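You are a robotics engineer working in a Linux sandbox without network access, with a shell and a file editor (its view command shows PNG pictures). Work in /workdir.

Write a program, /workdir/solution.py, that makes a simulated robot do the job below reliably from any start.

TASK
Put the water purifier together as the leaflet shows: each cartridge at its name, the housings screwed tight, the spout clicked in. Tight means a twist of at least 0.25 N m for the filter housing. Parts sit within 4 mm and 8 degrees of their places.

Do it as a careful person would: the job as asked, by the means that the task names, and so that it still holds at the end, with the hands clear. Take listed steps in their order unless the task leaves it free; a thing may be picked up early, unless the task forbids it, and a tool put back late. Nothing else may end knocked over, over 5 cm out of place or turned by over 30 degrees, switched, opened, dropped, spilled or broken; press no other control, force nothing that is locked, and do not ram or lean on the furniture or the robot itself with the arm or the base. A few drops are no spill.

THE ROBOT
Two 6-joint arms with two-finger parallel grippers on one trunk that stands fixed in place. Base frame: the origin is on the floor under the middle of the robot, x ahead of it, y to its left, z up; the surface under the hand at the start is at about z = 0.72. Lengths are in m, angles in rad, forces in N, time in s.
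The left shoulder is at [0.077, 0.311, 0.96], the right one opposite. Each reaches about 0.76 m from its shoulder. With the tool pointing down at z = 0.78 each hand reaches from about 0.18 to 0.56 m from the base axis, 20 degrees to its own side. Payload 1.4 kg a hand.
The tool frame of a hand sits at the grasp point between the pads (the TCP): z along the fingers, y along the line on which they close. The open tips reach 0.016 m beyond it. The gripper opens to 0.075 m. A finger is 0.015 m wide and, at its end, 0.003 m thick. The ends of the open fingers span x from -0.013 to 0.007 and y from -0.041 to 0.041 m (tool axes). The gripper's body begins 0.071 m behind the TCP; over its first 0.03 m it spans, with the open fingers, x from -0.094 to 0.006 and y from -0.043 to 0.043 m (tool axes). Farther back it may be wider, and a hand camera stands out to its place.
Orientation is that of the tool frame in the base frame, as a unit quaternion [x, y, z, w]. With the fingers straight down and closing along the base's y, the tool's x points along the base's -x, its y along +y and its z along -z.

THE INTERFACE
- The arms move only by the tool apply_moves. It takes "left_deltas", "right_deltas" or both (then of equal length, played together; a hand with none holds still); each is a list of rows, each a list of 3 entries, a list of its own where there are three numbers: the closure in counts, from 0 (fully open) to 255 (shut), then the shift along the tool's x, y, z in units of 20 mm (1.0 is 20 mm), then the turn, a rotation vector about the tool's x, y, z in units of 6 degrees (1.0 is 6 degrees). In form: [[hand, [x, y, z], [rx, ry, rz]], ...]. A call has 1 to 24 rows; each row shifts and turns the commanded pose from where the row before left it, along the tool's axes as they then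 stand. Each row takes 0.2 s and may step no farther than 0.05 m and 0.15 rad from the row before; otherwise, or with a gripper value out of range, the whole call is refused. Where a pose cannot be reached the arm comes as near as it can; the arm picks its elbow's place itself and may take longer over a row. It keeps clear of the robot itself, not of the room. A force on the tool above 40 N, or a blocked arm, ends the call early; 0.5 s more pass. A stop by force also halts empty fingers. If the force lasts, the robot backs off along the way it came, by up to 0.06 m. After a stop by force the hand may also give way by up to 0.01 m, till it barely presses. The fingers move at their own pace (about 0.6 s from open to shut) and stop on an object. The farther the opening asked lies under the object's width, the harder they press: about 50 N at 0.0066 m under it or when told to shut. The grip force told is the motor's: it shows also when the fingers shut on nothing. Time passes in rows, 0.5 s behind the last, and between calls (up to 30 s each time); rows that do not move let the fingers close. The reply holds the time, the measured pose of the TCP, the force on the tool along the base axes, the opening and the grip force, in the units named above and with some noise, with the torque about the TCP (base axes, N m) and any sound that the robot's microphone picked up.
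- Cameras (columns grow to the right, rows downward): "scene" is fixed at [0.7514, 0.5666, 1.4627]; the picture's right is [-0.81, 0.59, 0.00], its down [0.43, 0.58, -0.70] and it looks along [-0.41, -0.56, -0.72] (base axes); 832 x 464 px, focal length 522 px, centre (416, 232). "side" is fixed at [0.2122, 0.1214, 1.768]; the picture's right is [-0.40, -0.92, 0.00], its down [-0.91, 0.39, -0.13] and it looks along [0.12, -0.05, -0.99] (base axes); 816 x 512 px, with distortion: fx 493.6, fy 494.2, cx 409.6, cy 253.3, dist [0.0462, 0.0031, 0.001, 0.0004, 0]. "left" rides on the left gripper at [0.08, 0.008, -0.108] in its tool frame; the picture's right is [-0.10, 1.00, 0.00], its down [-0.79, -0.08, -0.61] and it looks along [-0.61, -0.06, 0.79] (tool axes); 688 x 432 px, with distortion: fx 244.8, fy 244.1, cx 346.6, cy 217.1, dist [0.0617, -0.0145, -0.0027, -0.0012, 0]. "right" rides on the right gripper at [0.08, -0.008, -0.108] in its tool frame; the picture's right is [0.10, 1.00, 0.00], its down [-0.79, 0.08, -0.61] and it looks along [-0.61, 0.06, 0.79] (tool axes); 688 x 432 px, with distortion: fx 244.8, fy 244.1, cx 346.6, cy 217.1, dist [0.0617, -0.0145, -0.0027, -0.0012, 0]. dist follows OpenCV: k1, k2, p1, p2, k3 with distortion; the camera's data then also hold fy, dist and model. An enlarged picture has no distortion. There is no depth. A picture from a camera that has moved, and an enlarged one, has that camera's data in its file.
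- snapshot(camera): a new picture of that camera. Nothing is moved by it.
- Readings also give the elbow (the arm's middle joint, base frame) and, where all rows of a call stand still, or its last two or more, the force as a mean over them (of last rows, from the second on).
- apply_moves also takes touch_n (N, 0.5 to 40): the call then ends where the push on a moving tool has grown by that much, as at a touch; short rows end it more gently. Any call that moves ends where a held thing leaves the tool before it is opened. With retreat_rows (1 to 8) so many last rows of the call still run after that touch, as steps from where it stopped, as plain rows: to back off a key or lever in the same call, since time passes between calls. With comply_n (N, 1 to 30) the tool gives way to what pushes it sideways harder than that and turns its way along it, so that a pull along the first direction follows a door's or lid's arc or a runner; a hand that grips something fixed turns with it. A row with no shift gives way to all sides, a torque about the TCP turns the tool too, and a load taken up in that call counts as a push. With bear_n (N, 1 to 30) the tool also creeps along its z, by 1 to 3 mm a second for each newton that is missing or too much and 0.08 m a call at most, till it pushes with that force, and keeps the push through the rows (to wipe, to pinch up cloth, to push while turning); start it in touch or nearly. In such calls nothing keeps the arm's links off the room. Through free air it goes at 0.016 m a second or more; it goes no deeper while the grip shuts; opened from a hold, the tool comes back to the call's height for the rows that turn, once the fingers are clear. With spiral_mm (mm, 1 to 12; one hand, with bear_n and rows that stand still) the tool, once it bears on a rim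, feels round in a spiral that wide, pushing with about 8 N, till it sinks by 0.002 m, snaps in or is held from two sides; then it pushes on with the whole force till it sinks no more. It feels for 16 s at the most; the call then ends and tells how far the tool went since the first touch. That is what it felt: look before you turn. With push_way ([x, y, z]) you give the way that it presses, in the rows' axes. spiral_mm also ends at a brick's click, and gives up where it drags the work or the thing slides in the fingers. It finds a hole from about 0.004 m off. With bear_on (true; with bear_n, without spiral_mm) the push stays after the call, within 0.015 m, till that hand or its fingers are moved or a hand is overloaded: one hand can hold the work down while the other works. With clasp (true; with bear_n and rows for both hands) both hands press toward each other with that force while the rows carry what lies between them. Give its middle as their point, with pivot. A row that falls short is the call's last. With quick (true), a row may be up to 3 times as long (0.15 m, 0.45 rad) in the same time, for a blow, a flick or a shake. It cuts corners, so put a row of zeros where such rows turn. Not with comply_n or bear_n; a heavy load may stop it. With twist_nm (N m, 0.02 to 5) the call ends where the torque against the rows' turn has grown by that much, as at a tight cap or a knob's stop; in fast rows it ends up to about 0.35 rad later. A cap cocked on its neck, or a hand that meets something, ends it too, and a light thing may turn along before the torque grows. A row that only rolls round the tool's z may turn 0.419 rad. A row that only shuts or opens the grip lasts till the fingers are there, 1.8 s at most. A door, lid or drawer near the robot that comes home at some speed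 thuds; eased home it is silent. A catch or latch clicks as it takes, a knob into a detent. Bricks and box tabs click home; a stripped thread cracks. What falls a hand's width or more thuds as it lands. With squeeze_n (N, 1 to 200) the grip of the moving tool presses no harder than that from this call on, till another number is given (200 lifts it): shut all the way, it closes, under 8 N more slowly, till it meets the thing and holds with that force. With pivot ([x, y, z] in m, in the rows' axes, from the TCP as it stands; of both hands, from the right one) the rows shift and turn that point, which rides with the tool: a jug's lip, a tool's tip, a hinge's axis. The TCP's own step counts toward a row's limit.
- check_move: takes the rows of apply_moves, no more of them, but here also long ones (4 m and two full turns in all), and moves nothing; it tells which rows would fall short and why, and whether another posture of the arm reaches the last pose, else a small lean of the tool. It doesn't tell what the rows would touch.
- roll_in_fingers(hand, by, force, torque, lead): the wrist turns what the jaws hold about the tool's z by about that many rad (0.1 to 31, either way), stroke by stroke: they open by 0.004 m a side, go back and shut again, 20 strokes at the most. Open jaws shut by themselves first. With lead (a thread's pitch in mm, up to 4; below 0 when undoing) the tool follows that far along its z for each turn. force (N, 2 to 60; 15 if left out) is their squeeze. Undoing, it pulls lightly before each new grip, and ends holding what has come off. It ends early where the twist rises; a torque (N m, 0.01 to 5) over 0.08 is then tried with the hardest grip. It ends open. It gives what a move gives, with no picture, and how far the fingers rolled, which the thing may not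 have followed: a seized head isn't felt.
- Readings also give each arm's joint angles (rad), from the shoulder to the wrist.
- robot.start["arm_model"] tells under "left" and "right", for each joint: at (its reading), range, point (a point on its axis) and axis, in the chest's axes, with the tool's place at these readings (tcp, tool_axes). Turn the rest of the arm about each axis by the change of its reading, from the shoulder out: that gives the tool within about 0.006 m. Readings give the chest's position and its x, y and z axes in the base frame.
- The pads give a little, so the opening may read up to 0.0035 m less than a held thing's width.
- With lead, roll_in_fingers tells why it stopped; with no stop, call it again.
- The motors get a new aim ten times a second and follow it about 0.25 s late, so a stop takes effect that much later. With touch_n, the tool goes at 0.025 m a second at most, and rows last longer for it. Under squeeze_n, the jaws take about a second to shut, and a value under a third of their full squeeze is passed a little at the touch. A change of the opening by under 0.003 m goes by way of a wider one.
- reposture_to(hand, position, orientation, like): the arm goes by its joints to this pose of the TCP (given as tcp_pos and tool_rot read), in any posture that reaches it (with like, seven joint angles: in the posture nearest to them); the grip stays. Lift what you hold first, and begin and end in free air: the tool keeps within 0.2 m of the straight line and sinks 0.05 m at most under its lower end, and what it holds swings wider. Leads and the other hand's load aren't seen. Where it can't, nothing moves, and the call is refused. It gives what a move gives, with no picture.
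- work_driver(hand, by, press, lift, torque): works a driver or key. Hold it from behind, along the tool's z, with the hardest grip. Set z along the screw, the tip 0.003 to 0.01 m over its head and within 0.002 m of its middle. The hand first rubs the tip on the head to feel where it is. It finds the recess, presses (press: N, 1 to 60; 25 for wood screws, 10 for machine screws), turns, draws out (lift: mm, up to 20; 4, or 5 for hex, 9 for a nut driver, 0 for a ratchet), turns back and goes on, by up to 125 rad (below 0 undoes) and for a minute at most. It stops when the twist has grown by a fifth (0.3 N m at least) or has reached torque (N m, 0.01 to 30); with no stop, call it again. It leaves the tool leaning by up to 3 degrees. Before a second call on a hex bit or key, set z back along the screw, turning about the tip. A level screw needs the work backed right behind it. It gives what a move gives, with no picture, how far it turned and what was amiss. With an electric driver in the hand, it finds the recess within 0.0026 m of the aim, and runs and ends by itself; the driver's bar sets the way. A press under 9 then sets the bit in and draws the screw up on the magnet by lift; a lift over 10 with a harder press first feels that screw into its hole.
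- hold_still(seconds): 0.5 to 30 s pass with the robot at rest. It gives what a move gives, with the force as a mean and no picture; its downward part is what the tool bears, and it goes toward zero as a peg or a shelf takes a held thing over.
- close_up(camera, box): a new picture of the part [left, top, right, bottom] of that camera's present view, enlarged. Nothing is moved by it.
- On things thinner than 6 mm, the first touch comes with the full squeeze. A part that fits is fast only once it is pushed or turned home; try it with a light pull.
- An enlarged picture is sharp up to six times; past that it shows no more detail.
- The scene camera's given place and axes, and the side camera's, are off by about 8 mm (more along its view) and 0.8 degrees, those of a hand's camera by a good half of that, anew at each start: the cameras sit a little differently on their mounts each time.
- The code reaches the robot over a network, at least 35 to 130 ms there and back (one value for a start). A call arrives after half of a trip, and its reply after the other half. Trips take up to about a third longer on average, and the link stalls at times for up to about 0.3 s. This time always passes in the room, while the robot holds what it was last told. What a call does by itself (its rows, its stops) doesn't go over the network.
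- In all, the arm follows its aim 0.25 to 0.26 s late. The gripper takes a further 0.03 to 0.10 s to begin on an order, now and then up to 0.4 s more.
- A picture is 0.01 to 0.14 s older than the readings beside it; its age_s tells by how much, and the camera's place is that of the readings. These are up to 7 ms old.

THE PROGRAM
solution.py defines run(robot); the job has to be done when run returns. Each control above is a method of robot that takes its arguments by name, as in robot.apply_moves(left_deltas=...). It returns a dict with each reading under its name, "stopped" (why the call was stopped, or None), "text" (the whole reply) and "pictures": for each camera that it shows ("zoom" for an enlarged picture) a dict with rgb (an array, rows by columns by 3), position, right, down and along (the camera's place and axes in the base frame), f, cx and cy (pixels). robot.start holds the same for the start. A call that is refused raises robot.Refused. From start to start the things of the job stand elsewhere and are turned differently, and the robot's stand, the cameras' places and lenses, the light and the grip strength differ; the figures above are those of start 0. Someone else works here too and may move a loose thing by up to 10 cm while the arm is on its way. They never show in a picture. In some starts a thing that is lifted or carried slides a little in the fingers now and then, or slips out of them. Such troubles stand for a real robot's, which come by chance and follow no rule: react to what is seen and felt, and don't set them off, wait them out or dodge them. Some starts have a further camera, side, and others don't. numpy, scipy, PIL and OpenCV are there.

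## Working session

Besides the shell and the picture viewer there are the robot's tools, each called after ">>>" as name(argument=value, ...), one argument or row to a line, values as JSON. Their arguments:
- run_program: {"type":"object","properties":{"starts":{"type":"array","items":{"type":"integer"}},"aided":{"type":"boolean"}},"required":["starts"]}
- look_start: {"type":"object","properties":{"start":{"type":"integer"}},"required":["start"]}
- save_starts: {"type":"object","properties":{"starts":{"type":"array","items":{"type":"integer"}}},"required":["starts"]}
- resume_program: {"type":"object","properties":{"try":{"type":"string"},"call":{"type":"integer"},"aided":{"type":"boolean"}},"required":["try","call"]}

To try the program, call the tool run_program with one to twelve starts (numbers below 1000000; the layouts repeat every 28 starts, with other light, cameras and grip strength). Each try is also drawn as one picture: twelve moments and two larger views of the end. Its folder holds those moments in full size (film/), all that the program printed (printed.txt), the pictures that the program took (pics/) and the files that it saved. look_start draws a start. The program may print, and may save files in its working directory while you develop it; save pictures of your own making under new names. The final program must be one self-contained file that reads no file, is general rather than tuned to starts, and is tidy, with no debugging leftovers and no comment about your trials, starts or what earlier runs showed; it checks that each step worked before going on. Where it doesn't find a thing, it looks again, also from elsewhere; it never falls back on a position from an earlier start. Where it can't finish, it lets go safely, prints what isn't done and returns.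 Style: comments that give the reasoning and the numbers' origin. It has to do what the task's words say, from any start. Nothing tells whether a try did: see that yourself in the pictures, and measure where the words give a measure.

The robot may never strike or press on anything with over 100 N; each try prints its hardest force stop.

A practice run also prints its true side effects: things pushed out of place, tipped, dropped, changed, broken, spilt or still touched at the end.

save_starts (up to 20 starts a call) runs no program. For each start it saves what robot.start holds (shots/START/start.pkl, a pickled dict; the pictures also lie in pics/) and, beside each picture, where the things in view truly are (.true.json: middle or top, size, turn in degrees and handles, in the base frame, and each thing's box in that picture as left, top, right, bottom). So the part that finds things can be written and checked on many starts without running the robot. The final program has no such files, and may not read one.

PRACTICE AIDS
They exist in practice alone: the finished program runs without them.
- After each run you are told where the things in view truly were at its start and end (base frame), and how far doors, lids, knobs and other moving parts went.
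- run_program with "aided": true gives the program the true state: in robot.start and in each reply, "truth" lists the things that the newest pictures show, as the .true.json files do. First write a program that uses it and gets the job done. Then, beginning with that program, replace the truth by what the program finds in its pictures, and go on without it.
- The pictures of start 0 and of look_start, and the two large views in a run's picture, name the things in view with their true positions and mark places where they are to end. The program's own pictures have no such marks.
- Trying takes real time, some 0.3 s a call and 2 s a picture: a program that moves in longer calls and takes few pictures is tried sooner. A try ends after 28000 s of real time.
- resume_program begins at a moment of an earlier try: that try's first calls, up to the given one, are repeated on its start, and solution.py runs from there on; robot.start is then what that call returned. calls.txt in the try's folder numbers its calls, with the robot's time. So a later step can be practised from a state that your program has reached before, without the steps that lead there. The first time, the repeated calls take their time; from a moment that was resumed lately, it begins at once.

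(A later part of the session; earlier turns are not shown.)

View /workdir/view/a.png

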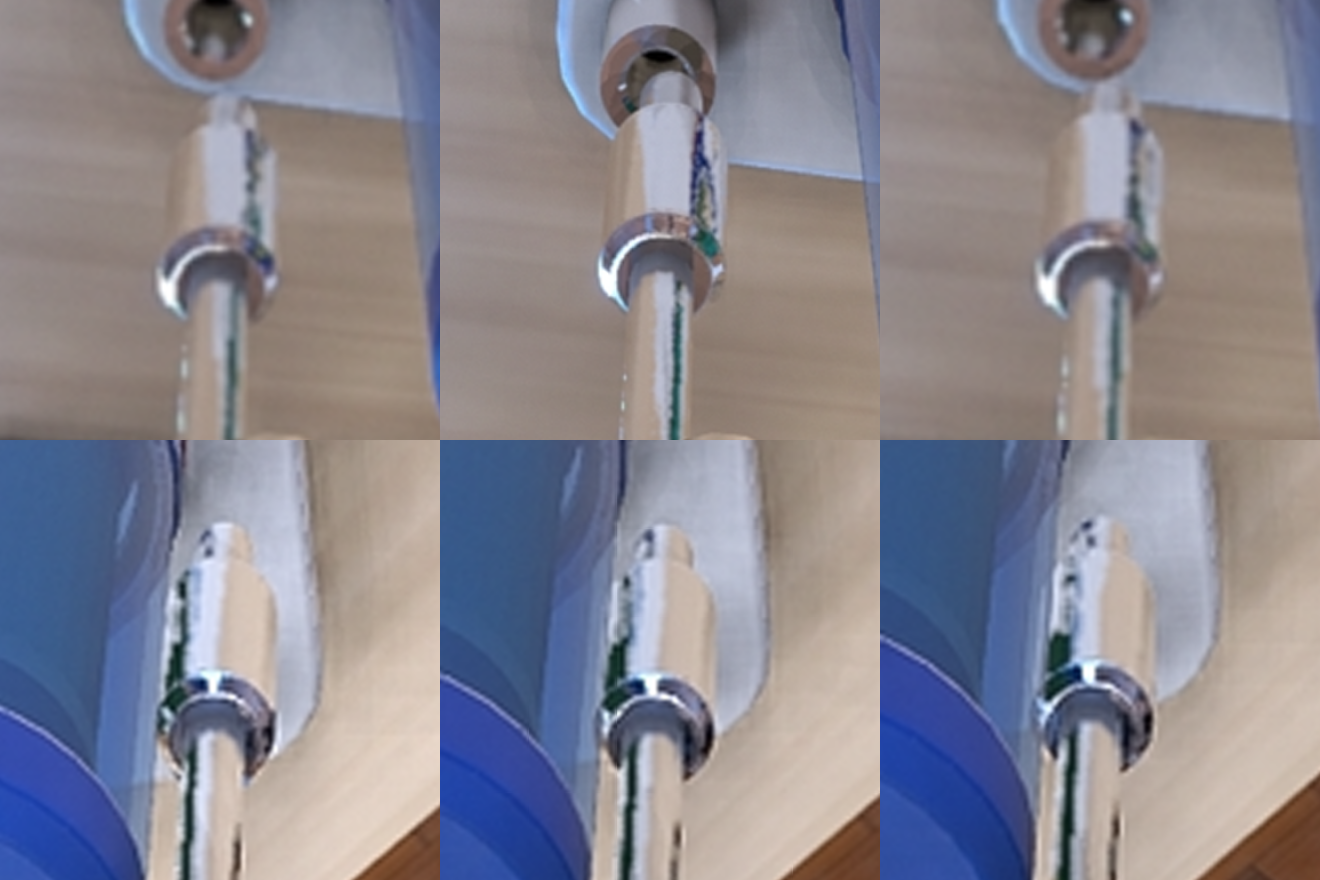

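```bash
cd /workdir; wc -l src/*.py; cat src/00_head.py src/10_arm.py
```

```text
   121 src/00_head.py
   257 src/10_arm.py
   365 src/20_shapes.py
   194 src/30_view.py
   175 src/40_map.py
   168 src/50_find.py
    97 src/60_room.py
    82 src/70_parts.py
   162 src/80_eyes.py
   102 src/82_hands.py
   196 src/84_survey.py
   141 src/86_plan.py
   141 src/87_carry.py
   162 src/88_fit.py
   149 src/89_turn.py
    86 src/90_job.py
  2598 total
"""Put the water purifier together: seal rings, cartridges, end plugs, housings, spout."""
import collections
import copy
import functools
import heapq
import itertools
import math

import cv2
import numpy as np

X, Y, Z = np.eye(3)
TABLE = 0.72


class Trouble(Exception):
    """A step did not work out; the text says which."""


# ---------------------------------------------------------------- geometry
# A pose is a 4 x 4 matrix; most helpers also take stacks of them. Lengths are in m, angles in rad.

def turn(vector):
    return cv2.Rodrigues(np.asarray(vector, float))[0]


def turn_vector(rot):
    sine = np.array([rot[2, 1] - rot[1, 2], rot[0, 2] - rot[2, 0], rot[1, 0] - rot[0, 1]]) / 2
    size, cosine = length(sine), (rot[0, 0] + rot[1, 1] + rot[2, 2] - 1) / 2
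    if size < 1e-6:
        return sine if cosine > 0 else cv2.Rodrigues(np.array(rot[:3, :3]))[0].ravel()
    return sine * math.atan2(size, cosine) / size


def about(axis, angle):
    first, second = (axis + 1) % 3, (axis + 2) % 3
    rot = np.zeros(np.shape(angle) + (3, 3))
    rot[..., axis, axis] = 1
    rot[..., first, first] = rot[..., second, second] = np.cos(angle)
    rot[..., second, first] = np.sin(angle)
    rot[..., first, second] = -rot[..., second, first]
    return rot


about_x, about_y, about_z = (functools.partial(about, axis) for axis in range(3))


def pose(rot=np.eye(3), at=(0, 0, 0)):
    out = np.zeros(np.broadcast_shapes(rot.shape[:-2], np.shape(at)[:-1]) + (4, 4))
    out[..., :3, :3], out[..., :3, 3], out[..., 3, 3] = rot, at, 1
    return out


def upright(x, y, z, yaw=0.0):
    return pose(about_z(yaw), [x, y, z])


def inverse(frame):
    rot = frame[..., :3, :3].swapaxes(-1, -2)
    return pose(rot, -(rot @ frame[..., :3, 3:])[..., 0])


def carry(frame, points):
    points, shift = np.asarray(points, float), frame[..., :3, 3]
    if frame.ndim > 2 and points.ndim > 1:
        shift = shift[..., None, :]
    return points @ frame[..., :3, :3].swapaxes(-1, -2) + shift


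def shifted(frame, by):
    return pose(frame[..., :3, :3], frame[..., :3, 3] + by)


def about_axis(point, frame, angles):
    """The frame turned about the upright line through a point."""
    return pose(at=point) @ pose(about_z(angles)) @ shifted(frame, -point)


def nudged(frame, step):
    """The frame turned about its own origin by step[:3] and shifted by step[3:]."""
    return pose(turn(step[:3]) @ frame[:3, :3], frame[:3, 3] + step[3:])


def difference(a, b):
    """The step that takes b to a."""
    return np.concatenate([turn_vector(a[:3, :3] @ b[:3, :3].T), a[:3, 3] - b[:3, 3]])


def length(vector):
    return math.sqrt(vector @ vector)


def unit(vectors):
    vectors = np.asarray(vectors, float)
    return vectors / (np.linalg.norm(vectors, axis=-1, keepdims=True) + 1e-12)


def cross(a, b):
    """Cross product along the last axis; much faster than numpy's on small arrays."""
    return a[..., [1, 2, 0]] * b[..., [2, 0, 1]] - a[..., [2, 0, 1]] * b[..., [1, 2, 0]]


def heading(vector):
    return math.atan2(vector[1], vector[0])


def wrapped(angle):
    return (angle + math.pi) % (2 * math.pi) - math.pi


def swing(start, end):
    """The smallest rotation that takes one unit vector to another."""
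    axis = cross(start, end)
    return turn(unit(axis) * math.atan2(length(axis), start @ end))


def hand_axes(yaw, tilt=0.0):
    """Fingers down, then tilted towards the heading yaw; the camera is on the side behind them."""
    return about_z(yaw) @ about_y(np.negative(tilt)) @ np.diag([-1.0, 1.0, -1.0])


# ---------------------------------------------------------------- the arms
# Link lengths and joint ranges are those of robot.start["arm_model"]. The joints are: swing,
# shoulder, elbow, wrist pitch, wrist yaw, roll (the third of the seven readings is a dummy).

SIDE = {"left": 1, "right": -1}
LOW = np.array([-2.583, -1.536, 0.035, -1.536, 0.035, -2.059])
HIGH = np.array([3.019, 2.059, 3.054, 1.536, 3.107, 2.059])
UPPER_ARM, FOREARM, WRIST_LINK = 0.264, np.array([0.245, 0, 0.06]), 0.074
WRIST_TO_TCP = np.array([0.044, 0, 0.1663])
TOOL_AT_REST = about_y(math.pi / 2)
# A joint acts as a spring (N m/rad, from its lag under a known load) with dry friction: it comes
# to rest about this far (rad) behind its aim.
STIFFNESS = np.array([80.0, 80, 80, 10, 10, 10])
FRICTION_LAG = np.array([0.006, 0.027, 0.019, 0.019, 0.015, 0.014])
FULL_OPENING = 0.075


def shoulder(side):
    return np.array([0.06, 0.3 * side, 0.96])


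def forward(side, q):
    """Tool pose, and a point on and the direction of each joint's axis."""
    q = np.moveaxis(q, -1, 0)
    swung, pitch = about_z(-side * q[0]), q[1] + q[2] - math.pi / 2
    top = shoulder(side) + 0.02 * swung[..., 0]
    elbow = top + (swung @ about_y(q[1]))[..., 2] * UPPER_ARM
    cuff = elbow + swung @ about_y(pitch) @ FOREARM
    bent = swung @ about_y(pitch + q[3])
    wrist = cuff + WRIST_LINK * bent[..., 0]
    turned = bent @ about_z(side * (q[4] - math.pi / 2))
    rot = turned @ about_x(-side * q[5]) @ TOOL_AT_REST
    across = swung[..., 1]
    return (pose(rot, wrist + rot @ WRIST_TO_TCP),
            np.stack([top - 0.02 * swung[..., 0], top, elbow, cuff, wrist, wrist], -2),
            np.stack([-side * swung[..., 2], across, across, across, side * bent[..., 2], -side * turned[..., 0]], -2))


def backward(side, tool):
    """Joint angles for a tool pose with the elbow up; a pose too far away gives a straight elbow."""
    x, y, z = np.moveaxis(carry(tool, -WRIST_TO_TCP) - shoulder(side), -1, 0)
    swung = np.arctan2(y, x)
    local = about_z(-swung) @ tool[..., :3, :3] @ TOOL_AT_REST.T
    yaw = np.arcsin(np.clip(local[..., 1, 0], -1, 1))
    pitch, roll = np.arctan2(-local[..., 2, 0], local[..., 0, 0]), np.arctan2(-local[..., 1, 2], local[..., 1, 1])
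    out, up = np.hypot(x, y) - 0.02 - WRIST_LINK * np.cos(pitch), z + WRIST_LINK * np.sin(pitch)
    fore = length(FOREARM)
    bend = np.arccos(np.clip((out * out + up * up - UPPER_ARM ** 2 - fore ** 2) / (2 * UPPER_ARM * fore), -1, 1))
    lift = np.arctan2(out, up) - np.arctan2(fore * np.sin(bend), UPPER_ARM + fore * np.cos(bend))
    elbow = bend + math.atan2(FOREARM[2], FOREARM[0])
    return np.stack([-side * swung, lift, elbow, pitch - lift - elbow + math.pi / 2,
                     math.pi / 2 + side * yaw, -side * roll], -1)


def jacobian(side, q, point=None):
    """Turn (rows 0 to 2) and shift (rows 3 to 5) of a point on the tool for each joint."""
    tool, origins, axes = forward(side, q)
    point = tool[:3, 3] if point is None else point
    return np.vstack([axes.T, cross(axes, point - origins).T])


def leeway(q):
    """Distance (rad) to the nearest joint limit; a nearly straight elbow counts as one."""
    return np.minimum(np.minimum(q - LOW, HIGH - q).min(-1), q[..., 2] - 0.45)


class Arm:
    """Moves one arm by joint angles, leading each joint by its friction lag."""

    def __init__(self, link, name):
        self.link, self.name, self.side = link, name, SIDE[name]
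        self.closure = 0
        self.aim = self.q
        self.lag_up, self.lag_down = FRICTION_LAG.copy(), -FRICTION_LAG
        self.pulse_boost = np.zeros((2, 6))

    def reading(self, what):
        return self.link.readings[self.name + "_" + what]

    @property
    def opening(self):
        return self.reading("opening")

    @property
    def q(self):
        """The joint readings have three decimals, the TCP four: refine the one by the other."""
        q = np.delete(self.reading("joint angles"), 2)
        shift = jacobian(self.side, q)[3:]
        error = self.reading("tcp_pos") - forward(self.side, q)[0][:3, 3]
        return q + shift.T @ np.linalg.solve(shift @ shift.T + 0.03 * np.eye(3), error)

    def slack(self):
        """Offset of the aim at which friction holds a joint equally well both ways."""
        return (self.lag_up + self.lag_down) / 2

    def rows(self, aims):
        rows, here = [], forward(self.side, self.aim)[0]
        for aim in aims:
            there = forward(self.side, aim)[0]
            step = inverse(here) @ there
            rows.append([self.closure, (step[:3, 3] / 0.02).tolist(), (turn_vector(step) / math.radians(6)).tolist()])
            here = there
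        return rows

    def stride(self, a, b):
        step = difference(forward(self.side, a)[0], forward(self.side, b)[0])
        return length(step[3:]), length(step[:3])

    def lead(self, path, pace, force=None):
        """Aims, one a row, that take the joints along the path and make the tool exert the force."""
        here = self.q
        dense = []
        for a, b in zip([here] + list(path), path):
            far, turned = self.stride(a, b)
            count = max(1, math.ceil(max(far / pace, turned / min(0.12, 5 * pace), np.abs(b - a).max() / 0.2)))
            dense += [a + (b - a) * (k + 1) / count for k in range(count)]
        if pace > 0.01:
            # Ease out, so that inertia does not carry the joints past their usual lag.
            before = dense[-2] if len(dense) > 1 else here
            dense[-1:] = [before + (dense[-1] - before) * share for share in (0.55, 0.85, 1)]
        half = (self.lag_up - self.lag_down) / 2
        way = np.clip((self.aim - here - self.slack()) / half, -0.5, 0.5)
        aims, last = [], self.aim
        for k, q in enumerate(dense):
            ahead = dense[min(k + 3, len(dense) - 1)] - (dense[k - 1] if k else here)
            way = np.where(np.abs(ahead) > 0.0015, np.sign(ahead), way)
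            aim = q + self.slack() + way * half
            if force is not None:
                aim = aim + jacobian(self.side, q)[3:].T @ force / STIFFNESS
            aims += self.ramp(last, aim)
            last = aims[-1]
        return aims

    def ramp(self, start, aim):
        """Aims from start to aim that keep within the 0.05 m and 0.15 rad of a row."""
        aim = np.clip(aim, LOW + 0.005, HIGH - 0.005)
        for count in itertools.count(1):
            aims = [start + (aim - start) * (k + 1) / count for k in range(count)]
            if all(far < 0.049 and turned < 0.147 for far, turned in map(self.stride, [start] + aims, aims)):
                return aims

    def follow(self, path, pace=0.036, force=None, rest=2, **options):
        """Go through a list of joint vectors, at most pace (m) a row."""
        start = self.q
        aims = self.lead(path, pace, force)
        self.link.play({self: aims + aims[-1:] * rest}, **options)
        if force is None and rest:
            self.learn_lag(path[-1] - (path[-2] if len(path) > 1 else start))

    def learn_lag(self, last_step):
        """Friction differs between arms, so follow the lag of joints that have just slid."""
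        lag = self.aim - self.q
        for known, way in ((self.lag_up, 1), (self.lag_down, -1)):
            slid = (way * last_step > 0.02) & (np.abs(lag - known) < 0.012)
            known[slid] += 0.3 * (lag - known)[slid]

    def settle(self, goal, point, way, tolerance, tries=8):
        """Bring a point in the tool frame onto the line along way on which the joints goal have it.

        Under a steady aim a joint breaks loose with a jump of 5 to 10 mrad, some mm at the tool. A
        pulse of one row moves it by as little as 1 mrad and leaves no tension behind. The wrist
        answers pulses most evenly, so it does the last millimetres alone.
        """
        sideways, goal = np.eye(3) - np.outer(way, way), goal.copy()
        for _ in range(tries):
            q = self.q
            effect = jacobian(self.side, q, carry(forward(self.side, q)[0], point))
            turned, error = np.split(effect @ (goal - q), 2)
            off = length(sideways @ error)
            if abs(error @ way) > 0.002 or length(turned) > 0.035 or off > 0.005:
                step = np.where(np.abs(goal - q) > 0.003, goal - q, 0)
            elif off > tolerance:
                wrist, step = sideways @ effect[3:, 3:5], np.zeros(6)
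                step[3:5] = np.linalg.solve(wrist.T @ wrist + 0.001 * np.eye(2), wrist.T @ error)
                step[np.abs(step) < min(0.001, np.abs(step).max() / 2)] = 0
            else:
                return
            if np.abs(step).max() > 0.02:
                self.follow([q + step])
            else:
                self.pulse(np.clip(step, -0.01, 0.01))
                if not step[0]:
                    # The swing joint's motor drifts within its backlash while the arm stays.
                    goal[0] += self.q[0] - q[0]

    def pulse(self, step):
        q, way = self.q, np.sign(step)
        half, which = (self.lag_up - self.lag_down) / 2, ((way > 0).astype(int), np.arange(6))
        size = half * (1.55 + self.pulse_boost[which]) + 2.2 * np.abs(step)
        rest = q + self.slack()
        self.link.play({self: [rest + way * size, rest + 0.5 * step]}, quick=True)
        short = (np.abs(step) - way * (self.q - q)) * np.abs(way)
        self.pulse_boost[which] = np.clip(self.pulse_boost[which] + np.clip(short / half, -0.25, 0.25), -0.4, 1.0)

    def relax(self):
        """Take the tension out of the joints without moving them."""
        self.link.play({self: self.ramp(self.aim, self.q + self.slack())})

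    def ask_opening(self, opening):
        """The fingers go to this opening during the next move."""
        self.closure = int(round(255 * (1 - min(opening, FULL_OPENING) / FULL_OPENING)))

    def set_opening(self, opening, squeeze=200):
        self.ask_opening(opening)
        self.link.play({self: [self.aim] * 2}, squeeze_n=squeeze)

    def resync(self):
        """After a call that ended early the aim is unknown; reposture_to sets it absolutely."""
        q = self.q
        tool = forward(self.side, q)[0]
        vector = turn_vector(tool)
        angle = length(vector)
        self.link.call("reposture_to", hand=self.name, position=tool[:3, 3].tolist(),
                       orientation=[*(unit(vector) * math.sin(angle / 2)), math.cos(angle / 2)],
                       like=np.insert(q, 2, 0).tolist())
        self.aim = q


class Stopped(Trouble):
    """A move ended before its last row."""


class Link:
    """The connection to the robot and its newest readings."""

    def __init__(self, robot):
        self.robot, self.readings, self.heard = robot, robot.start, ""

    def call(self, name, **arguments):
        try:
            reply = getattr(self.robot, name)(**arguments)
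        except self.robot.Refused as refusal:
            raise Trouble(f"the robot refused {name}: {refusal}") from refusal
        if "time_s" in reply:
            self.readings = reply
        self.heard += str(reply.get("heard") or "")
        return reply

    def play(self, aims, **options):
        """Play a list of aims for one arm or for both."""
        count = max(map(len, aims.values()))
        aims = {arm: own + own[-1:] * (count - len(own)) for arm, own in aims.items()}
        for first in range(0, count, 24):
            part = {arm: own[first:first + 24] for arm, own in aims.items()}
            reply = self.call("apply_moves", **{arm.name + "_deltas": arm.rows(own) for arm, own in part.items()},
                              **options)
            for arm, own in part.items():
                arm.aim = own[-1]
            if reply["stopped"] or "out of reach" in reply["text"]:
                for arm in part:
                    if "commanded pose is now the measured one" in reply["text"]:
                        arm.aim = arm.q
                    else:
                        arm.resync()
                raise Stopped(reply["stopped"] or "a pose was out of reach")
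```

```bash
cd /workdir; cat src/60_room.py src/82_hands.py
```

```text
# ---------------------------------------------------------------- keeping clear
# The arm and what it holds are balls (x, y, z, radius); the room is made of blocks.

# y is how far a finger's outer face lies from its pad.
FINGER_BALLS = np.array([[0.002, 0.003, 0.0115, 0.0042], [-0.002, 0.004, 0.004, 0.008], [-0.005, 0.007, -0.008, 0.011],
                         [-0.006, 0.014, -0.026, 0.012], [-0.025, 0.012, -0.026, 0.012], [-0.008, 0.028, -0.05, 0.016],
                         [-0.035, 0.028, -0.05, 0.016], [-0.066, 0.03, -0.064, 0.022]])
BODY_BALLS = np.array([[x, y * way, z, radius] for way in (-1, 1) for x, y, z, radius in (
    (-0.018, 0.022, -0.09, 0.026), (-0.07, 0.022, -0.09, 0.026), (-0.044, 0.032, -0.112, 0.034))]
    + [[-0.044, 0, -0.166, 0.038], [0.04, 0, -0.125, 0.022], [0.083, 0, -0.113, 0.024]])
WHOLE_HAND = np.array([[-0.02, 0, -0.03, 0.065], [-0.005, 0, -0.11, 0.1]])

# The robot's own platform and shoulders, as check_move shows them.
TRUNK = [block(upright(0, 0, 0), 0.15, 0.4, 0.5, 0.858), block(upright(0, 0, 0), 0.05, 0.1, 0.5, 1.6)] + [
    block(upright(0.06, 0.3 * side, 0), 0, 0, 0.5, 1.01, 0.05) for side in SIDE.values()]


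def hand_balls(opening):
    fingers = FINGER_BALLS.copy()
    fingers[:, 1] += opening / 2 - fingers[:, 3]
    return np.vstack([np.stack([fingers, fingers * [1, -1, 1, 1]], 1).reshape(-1, 4), BODY_BALLS])


def moved_balls(frame, balls):
    return np.column_stack([carry(frame, balls[:, :3]), balls[:, 3]])


def arm_balls(chart, side, q, on_tool):
    """Centres and radii of the balls on the tool, then of the forearm, for a stack of joint readings."""
    tool, origins, _ = forward(side, q + chart.errors[side][OFFSETS])
    elbow, cuff = origins[..., 2:3, :], origins[..., 3:4, :]
    forearm = cuff + np.linspace(0, 0.8, 5)[:, None] * (elbow - cuff)
    centres = np.concatenate([carry(chart.tool(side, q), on_tool[:, :3]), carry(chart.mount(side), forearm)], -2)
    return centres, np.append(on_tool[:, 3], [0.04] * 5)


def gaps(centres, radii, blocks, most=0.05):
    """Distance of each ball from the nearest block, up to most."""
    points = centres.reshape(-1, 3)
    least = np.full(len(points), most + np.max(radii))
    low, high = points.min(0) - least[0], points.max(0) + least[0]
    for frame, (half_x, half_y, bottom, top, radius) in blocks:
        middle = carry(frame, Z * (bottom + top) / 2)
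        extent = np.abs(frame[:3, :3]) @ [half_x + radius, half_y + radius, (top - bottom) / 2]
        if (middle + extent > low).all() and (middle - extent < high).all():
            x, y, z = np.abs((points - middle) @ frame[:3, :3]).T
            out = np.hypot(np.maximum(x - half_x, 0), np.maximum(y - half_y, 0)) - radius
            over = z - (top - bottom) / 2
            apart = np.where((out > 0) & (over > 0), np.hypot(out, over), np.maximum(out, over))
            least = np.minimum(least, apart)
    return np.minimum(least.reshape(centres.shape[:-1]) - radii, most)


def find_way(clearance, start, goal, margin=0.022):
    """Joint vectors that lead from start to goal with the margin kept, except close to both ends.

    Searches a random road map, and checks a road only when it lies on the shortest way.
    """
    levers = np.array([0.4, 0.4, 0.35, 0.25, 0.2, 0.08])
    ends = np.array([start, goal])
    at_ends = clearance(ends) - 0.003

    def clear(q):
        away = np.linalg.norm((q[:, None] - ends) * levers, axis=2)
        return clearance(q) > np.minimum(margin, (at_ends + 0.15 * away).min(1))

    def passable(a, b):
        return clear(np.linspace(a, b, 3 + int(length((b - a) * levers) / 0.015))).all()

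    if passable(start, goal):
        return [goal]
    dice = np.random.default_rng(0)
    for count, scatter in ((120, 0.2), (300, 0.4)):
        share = np.clip(dice.uniform(-0.4, 1.4, (count, 1)), 0, 1)
        # Leaning the shoulder back raises the hand, which is where the room is.
        nodes = start + share * (goal - start) + dice.normal(0, scatter, (count, 6)) - [0, 0.2, 0, 0, 0, 0]
        nodes = np.clip(nodes, LOW + 0.08, HIGH - 0.08)
        nodes = np.vstack([ends, nodes[clear(nodes)]])
        apart = np.linalg.norm((nodes[:, None] - nodes) * levers, axis=2)
        queue, reached = [(apart[0, k] + apart[k, 1], apart[0, k], k, [0]) for k in range(2, len(nodes))], {0}
        heapq.heapify(queue)
        for _ in range(8 * count):
            if not queue:
                break
            _, gone, node, before = heapq.heappop(queue)
            if node in reached or not passable(nodes[before[-1]], nodes[node]):
                continue
            if passable(nodes[node], goal):
                return list(nodes[before[1:] + [node, 1]])
            reached.add(node)
            for k in np.argsort(apart[node] + apart[1] + 9 * np.isin(np.arange(len(nodes)), [1, *reached]))[:25]:
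                # Each further corner counts as 5 cm of way.
                further = gone + apart[node, k] + 0.05
                heapq.heappush(queue, (further + apart[k, 1], further, k, before + [node]))
    raise Trouble("no clear way for the arm")


# ---------------------------------------------------------------- moving

def lookout(side, bearing, out, yaw):
    """A tool pose above everything on the table: bearing (degrees outwards) and distance from the
    shoulder, and the hand's yaw. Far out the arm keeps this height only with the hand tilted."""
    swung = about_z(math.radians(bearing) * side)
    rot = swung @ about_y(-np.interp(out, [0.2, 0.3, 0.42], [0.05, 0.1, 0.26])) @ hand_axes(math.radians(yaw) * side)
    return pose(rot, shoulder(side) + swung @ [out, 0, 0.05])


PARKED = (25, 0.27, 0)
# Heights above which a hand clears the parts on the table, and a carried part the boards.
OVER_PARTS, OVER_BOARDS = TABLE + 0.16, TABLE + 0.065


class Hands(Eyes):
    """Takes the hands to things without touching others."""

    def obstacles(self, arm, *but, parked=False):
        """All that is in an arm's way; the other arm is where it is now, or where it parks."""
        blocks = self.fixtures + [one for part, at in self.known(*but) if part.holder is not arm
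                                  for one in part.shape.blocks(at)]
        for other in self.arms:
            if other is not arm:
                q = self.chart.joints(other.side, lookout(other.side, *PARKED)) if parked else other.q
                centres, radii = arm_balls(self.chart, other.side, q, WHOLE_HAND)
                blocks += [block(pose(at=at), 0, 0, -radius, radius, radius) for at, radius in zip(centres, radii)]
        return blocks

    def held_by(self, arm):
        return next((part for part in self.parts if part.holder is arm), None)

    def clearance(self, arm, q, on_tool, blocks):
        """Least gap for each of a stack of joint readings; the boards count as a floor."""
        centres, radii = arm_balls(self.chart, arm.side, q, on_tool)
        floor = np.full(len(radii), TABLE + 0.024)
        floor[:2 * len(FINGER_BALLS)] = floor[2 * len(FINGER_BALLS) + len(BODY_BALLS):] = TABLE
        least = np.minimum(gaps(centres, radii, blocks), centres[..., 2] - radii - floor).min(-1)
        return np.minimum(least, gaps(centres[..., :-4, :], radii[:-4], TRUNK).min(-1))

    def travel(self, arm, goal, opening=None):
        """Go to a tool pose through free air: up, across, and down."""
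        held = self.held_by(arm)
        on_tool = hand_balls(max(arm.opening, opening or 0))
        if held:
            on_tool = np.vstack([on_tool, moved_balls(held.in_hand, held.shape.balls())])
        clearance = functools.partial(self.clearance, arm, on_tool=on_tool, blocks=self.obstacles(arm))

        def upwards(tool):
            balls = moved_balls(tool, on_tool)
            need = (OVER_BOARDS if held else OVER_PARTS) - (balls[:, 2] - balls[:, 3]).min()
            count = 1 + max(0, round(need / 0.03)) * (length((self.tool(arm) - goal)[:3, 3]) > 0.06)
            q = self.chart.joints(arm.side, shifted(tool, np.outer(np.arange(count) * 0.03, Z)))
            gap = clearance(q)
            free = (leeway(q) > 0.05) & (gap > min(gap[0], 0.015) - 0.003)
            return list(q[:1 + np.append(free[1:], False).argmin()])

        up, down = upwards(self.tool(arm)), upwards(goal)
        if leeway(down[0]) < 0:
            raise Trouble("a place is out of reach")
        way = up[1:] + find_way(clearance, up[-1], down[-1]) + down[-2::-1]
        note("travel", arm.name, len(up), len(way), len(down), goal[:3, 3])
        if opening is not None:
            arm.ask_opening(opening)
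        arm.follow(way)

    def park(self, arm):
        goal = lookout(arm.side, *PARKED)
        if length((self.tool(arm) - goal)[:3, 3]) > 0.06:
            self.travel(arm, goal)

    def make_room(self, arm):
        for other in self.arms:
            if other is not arm:
                self.park(other)

    def glide(self, arm, goals, pace=0.012, **options):
        """Go to a tool pose, or through a stack of them, along straight lines."""
        tools = [self.tool(arm)]
        for goal in np.reshape(goals, (-1, 4, 4)):
            start, step = tools[-1], difference(goal, tools[-1])
            count = 1 + int(max(length(step[3:]) / 0.02, length(step[:3]) / 0.12))
            tools += [nudged(start, step * (k + 1) / count) for k in range(count)]
        path = self.chart.joints(arm.side, np.array(tools[1:]))
        if leeway(path).min() < min(-0.1, leeway(arm.q)) or (path < LOW).any() or (path > HIGH).any():
            raise Trouble("a place is out of reach")
        arm.follow(list(path), pace, **options)

    def settle(self, arm, goal, point, way, tolerance):
        """Bring a point of the tool exactly to where the goal pose has it."""
        if length(difference(goal, self.tool(arm))[3:]) > 0.004:
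            self.glide(arm, goal, 0.006)
        before = carry(self.tool(arm), point) - carry(goal, point)
        calls = len(self.link.robot.log)
        arm.settle(self.chart.joints(arm.side, goal), point, way, tolerance)
        note("settle", before * 1e3, "->", (carry(self.tool(arm), point) - carry(goal, point)) * 1e3,
             np.degrees(difference(self.tool(arm), goal)[:3]), len(self.link.robot.log) - calls)

    def over(self, part, place, height=0.0):
        """The tool pose that has the held part on the axis of this pose, and this high above it."""
        now = self.where(part)
        return pose(swing(now[:3, 2], place[:3, 2]) @ now[:3, :3], place[:3, 3] + Z * height) @ inverse(part.in_hand)
```

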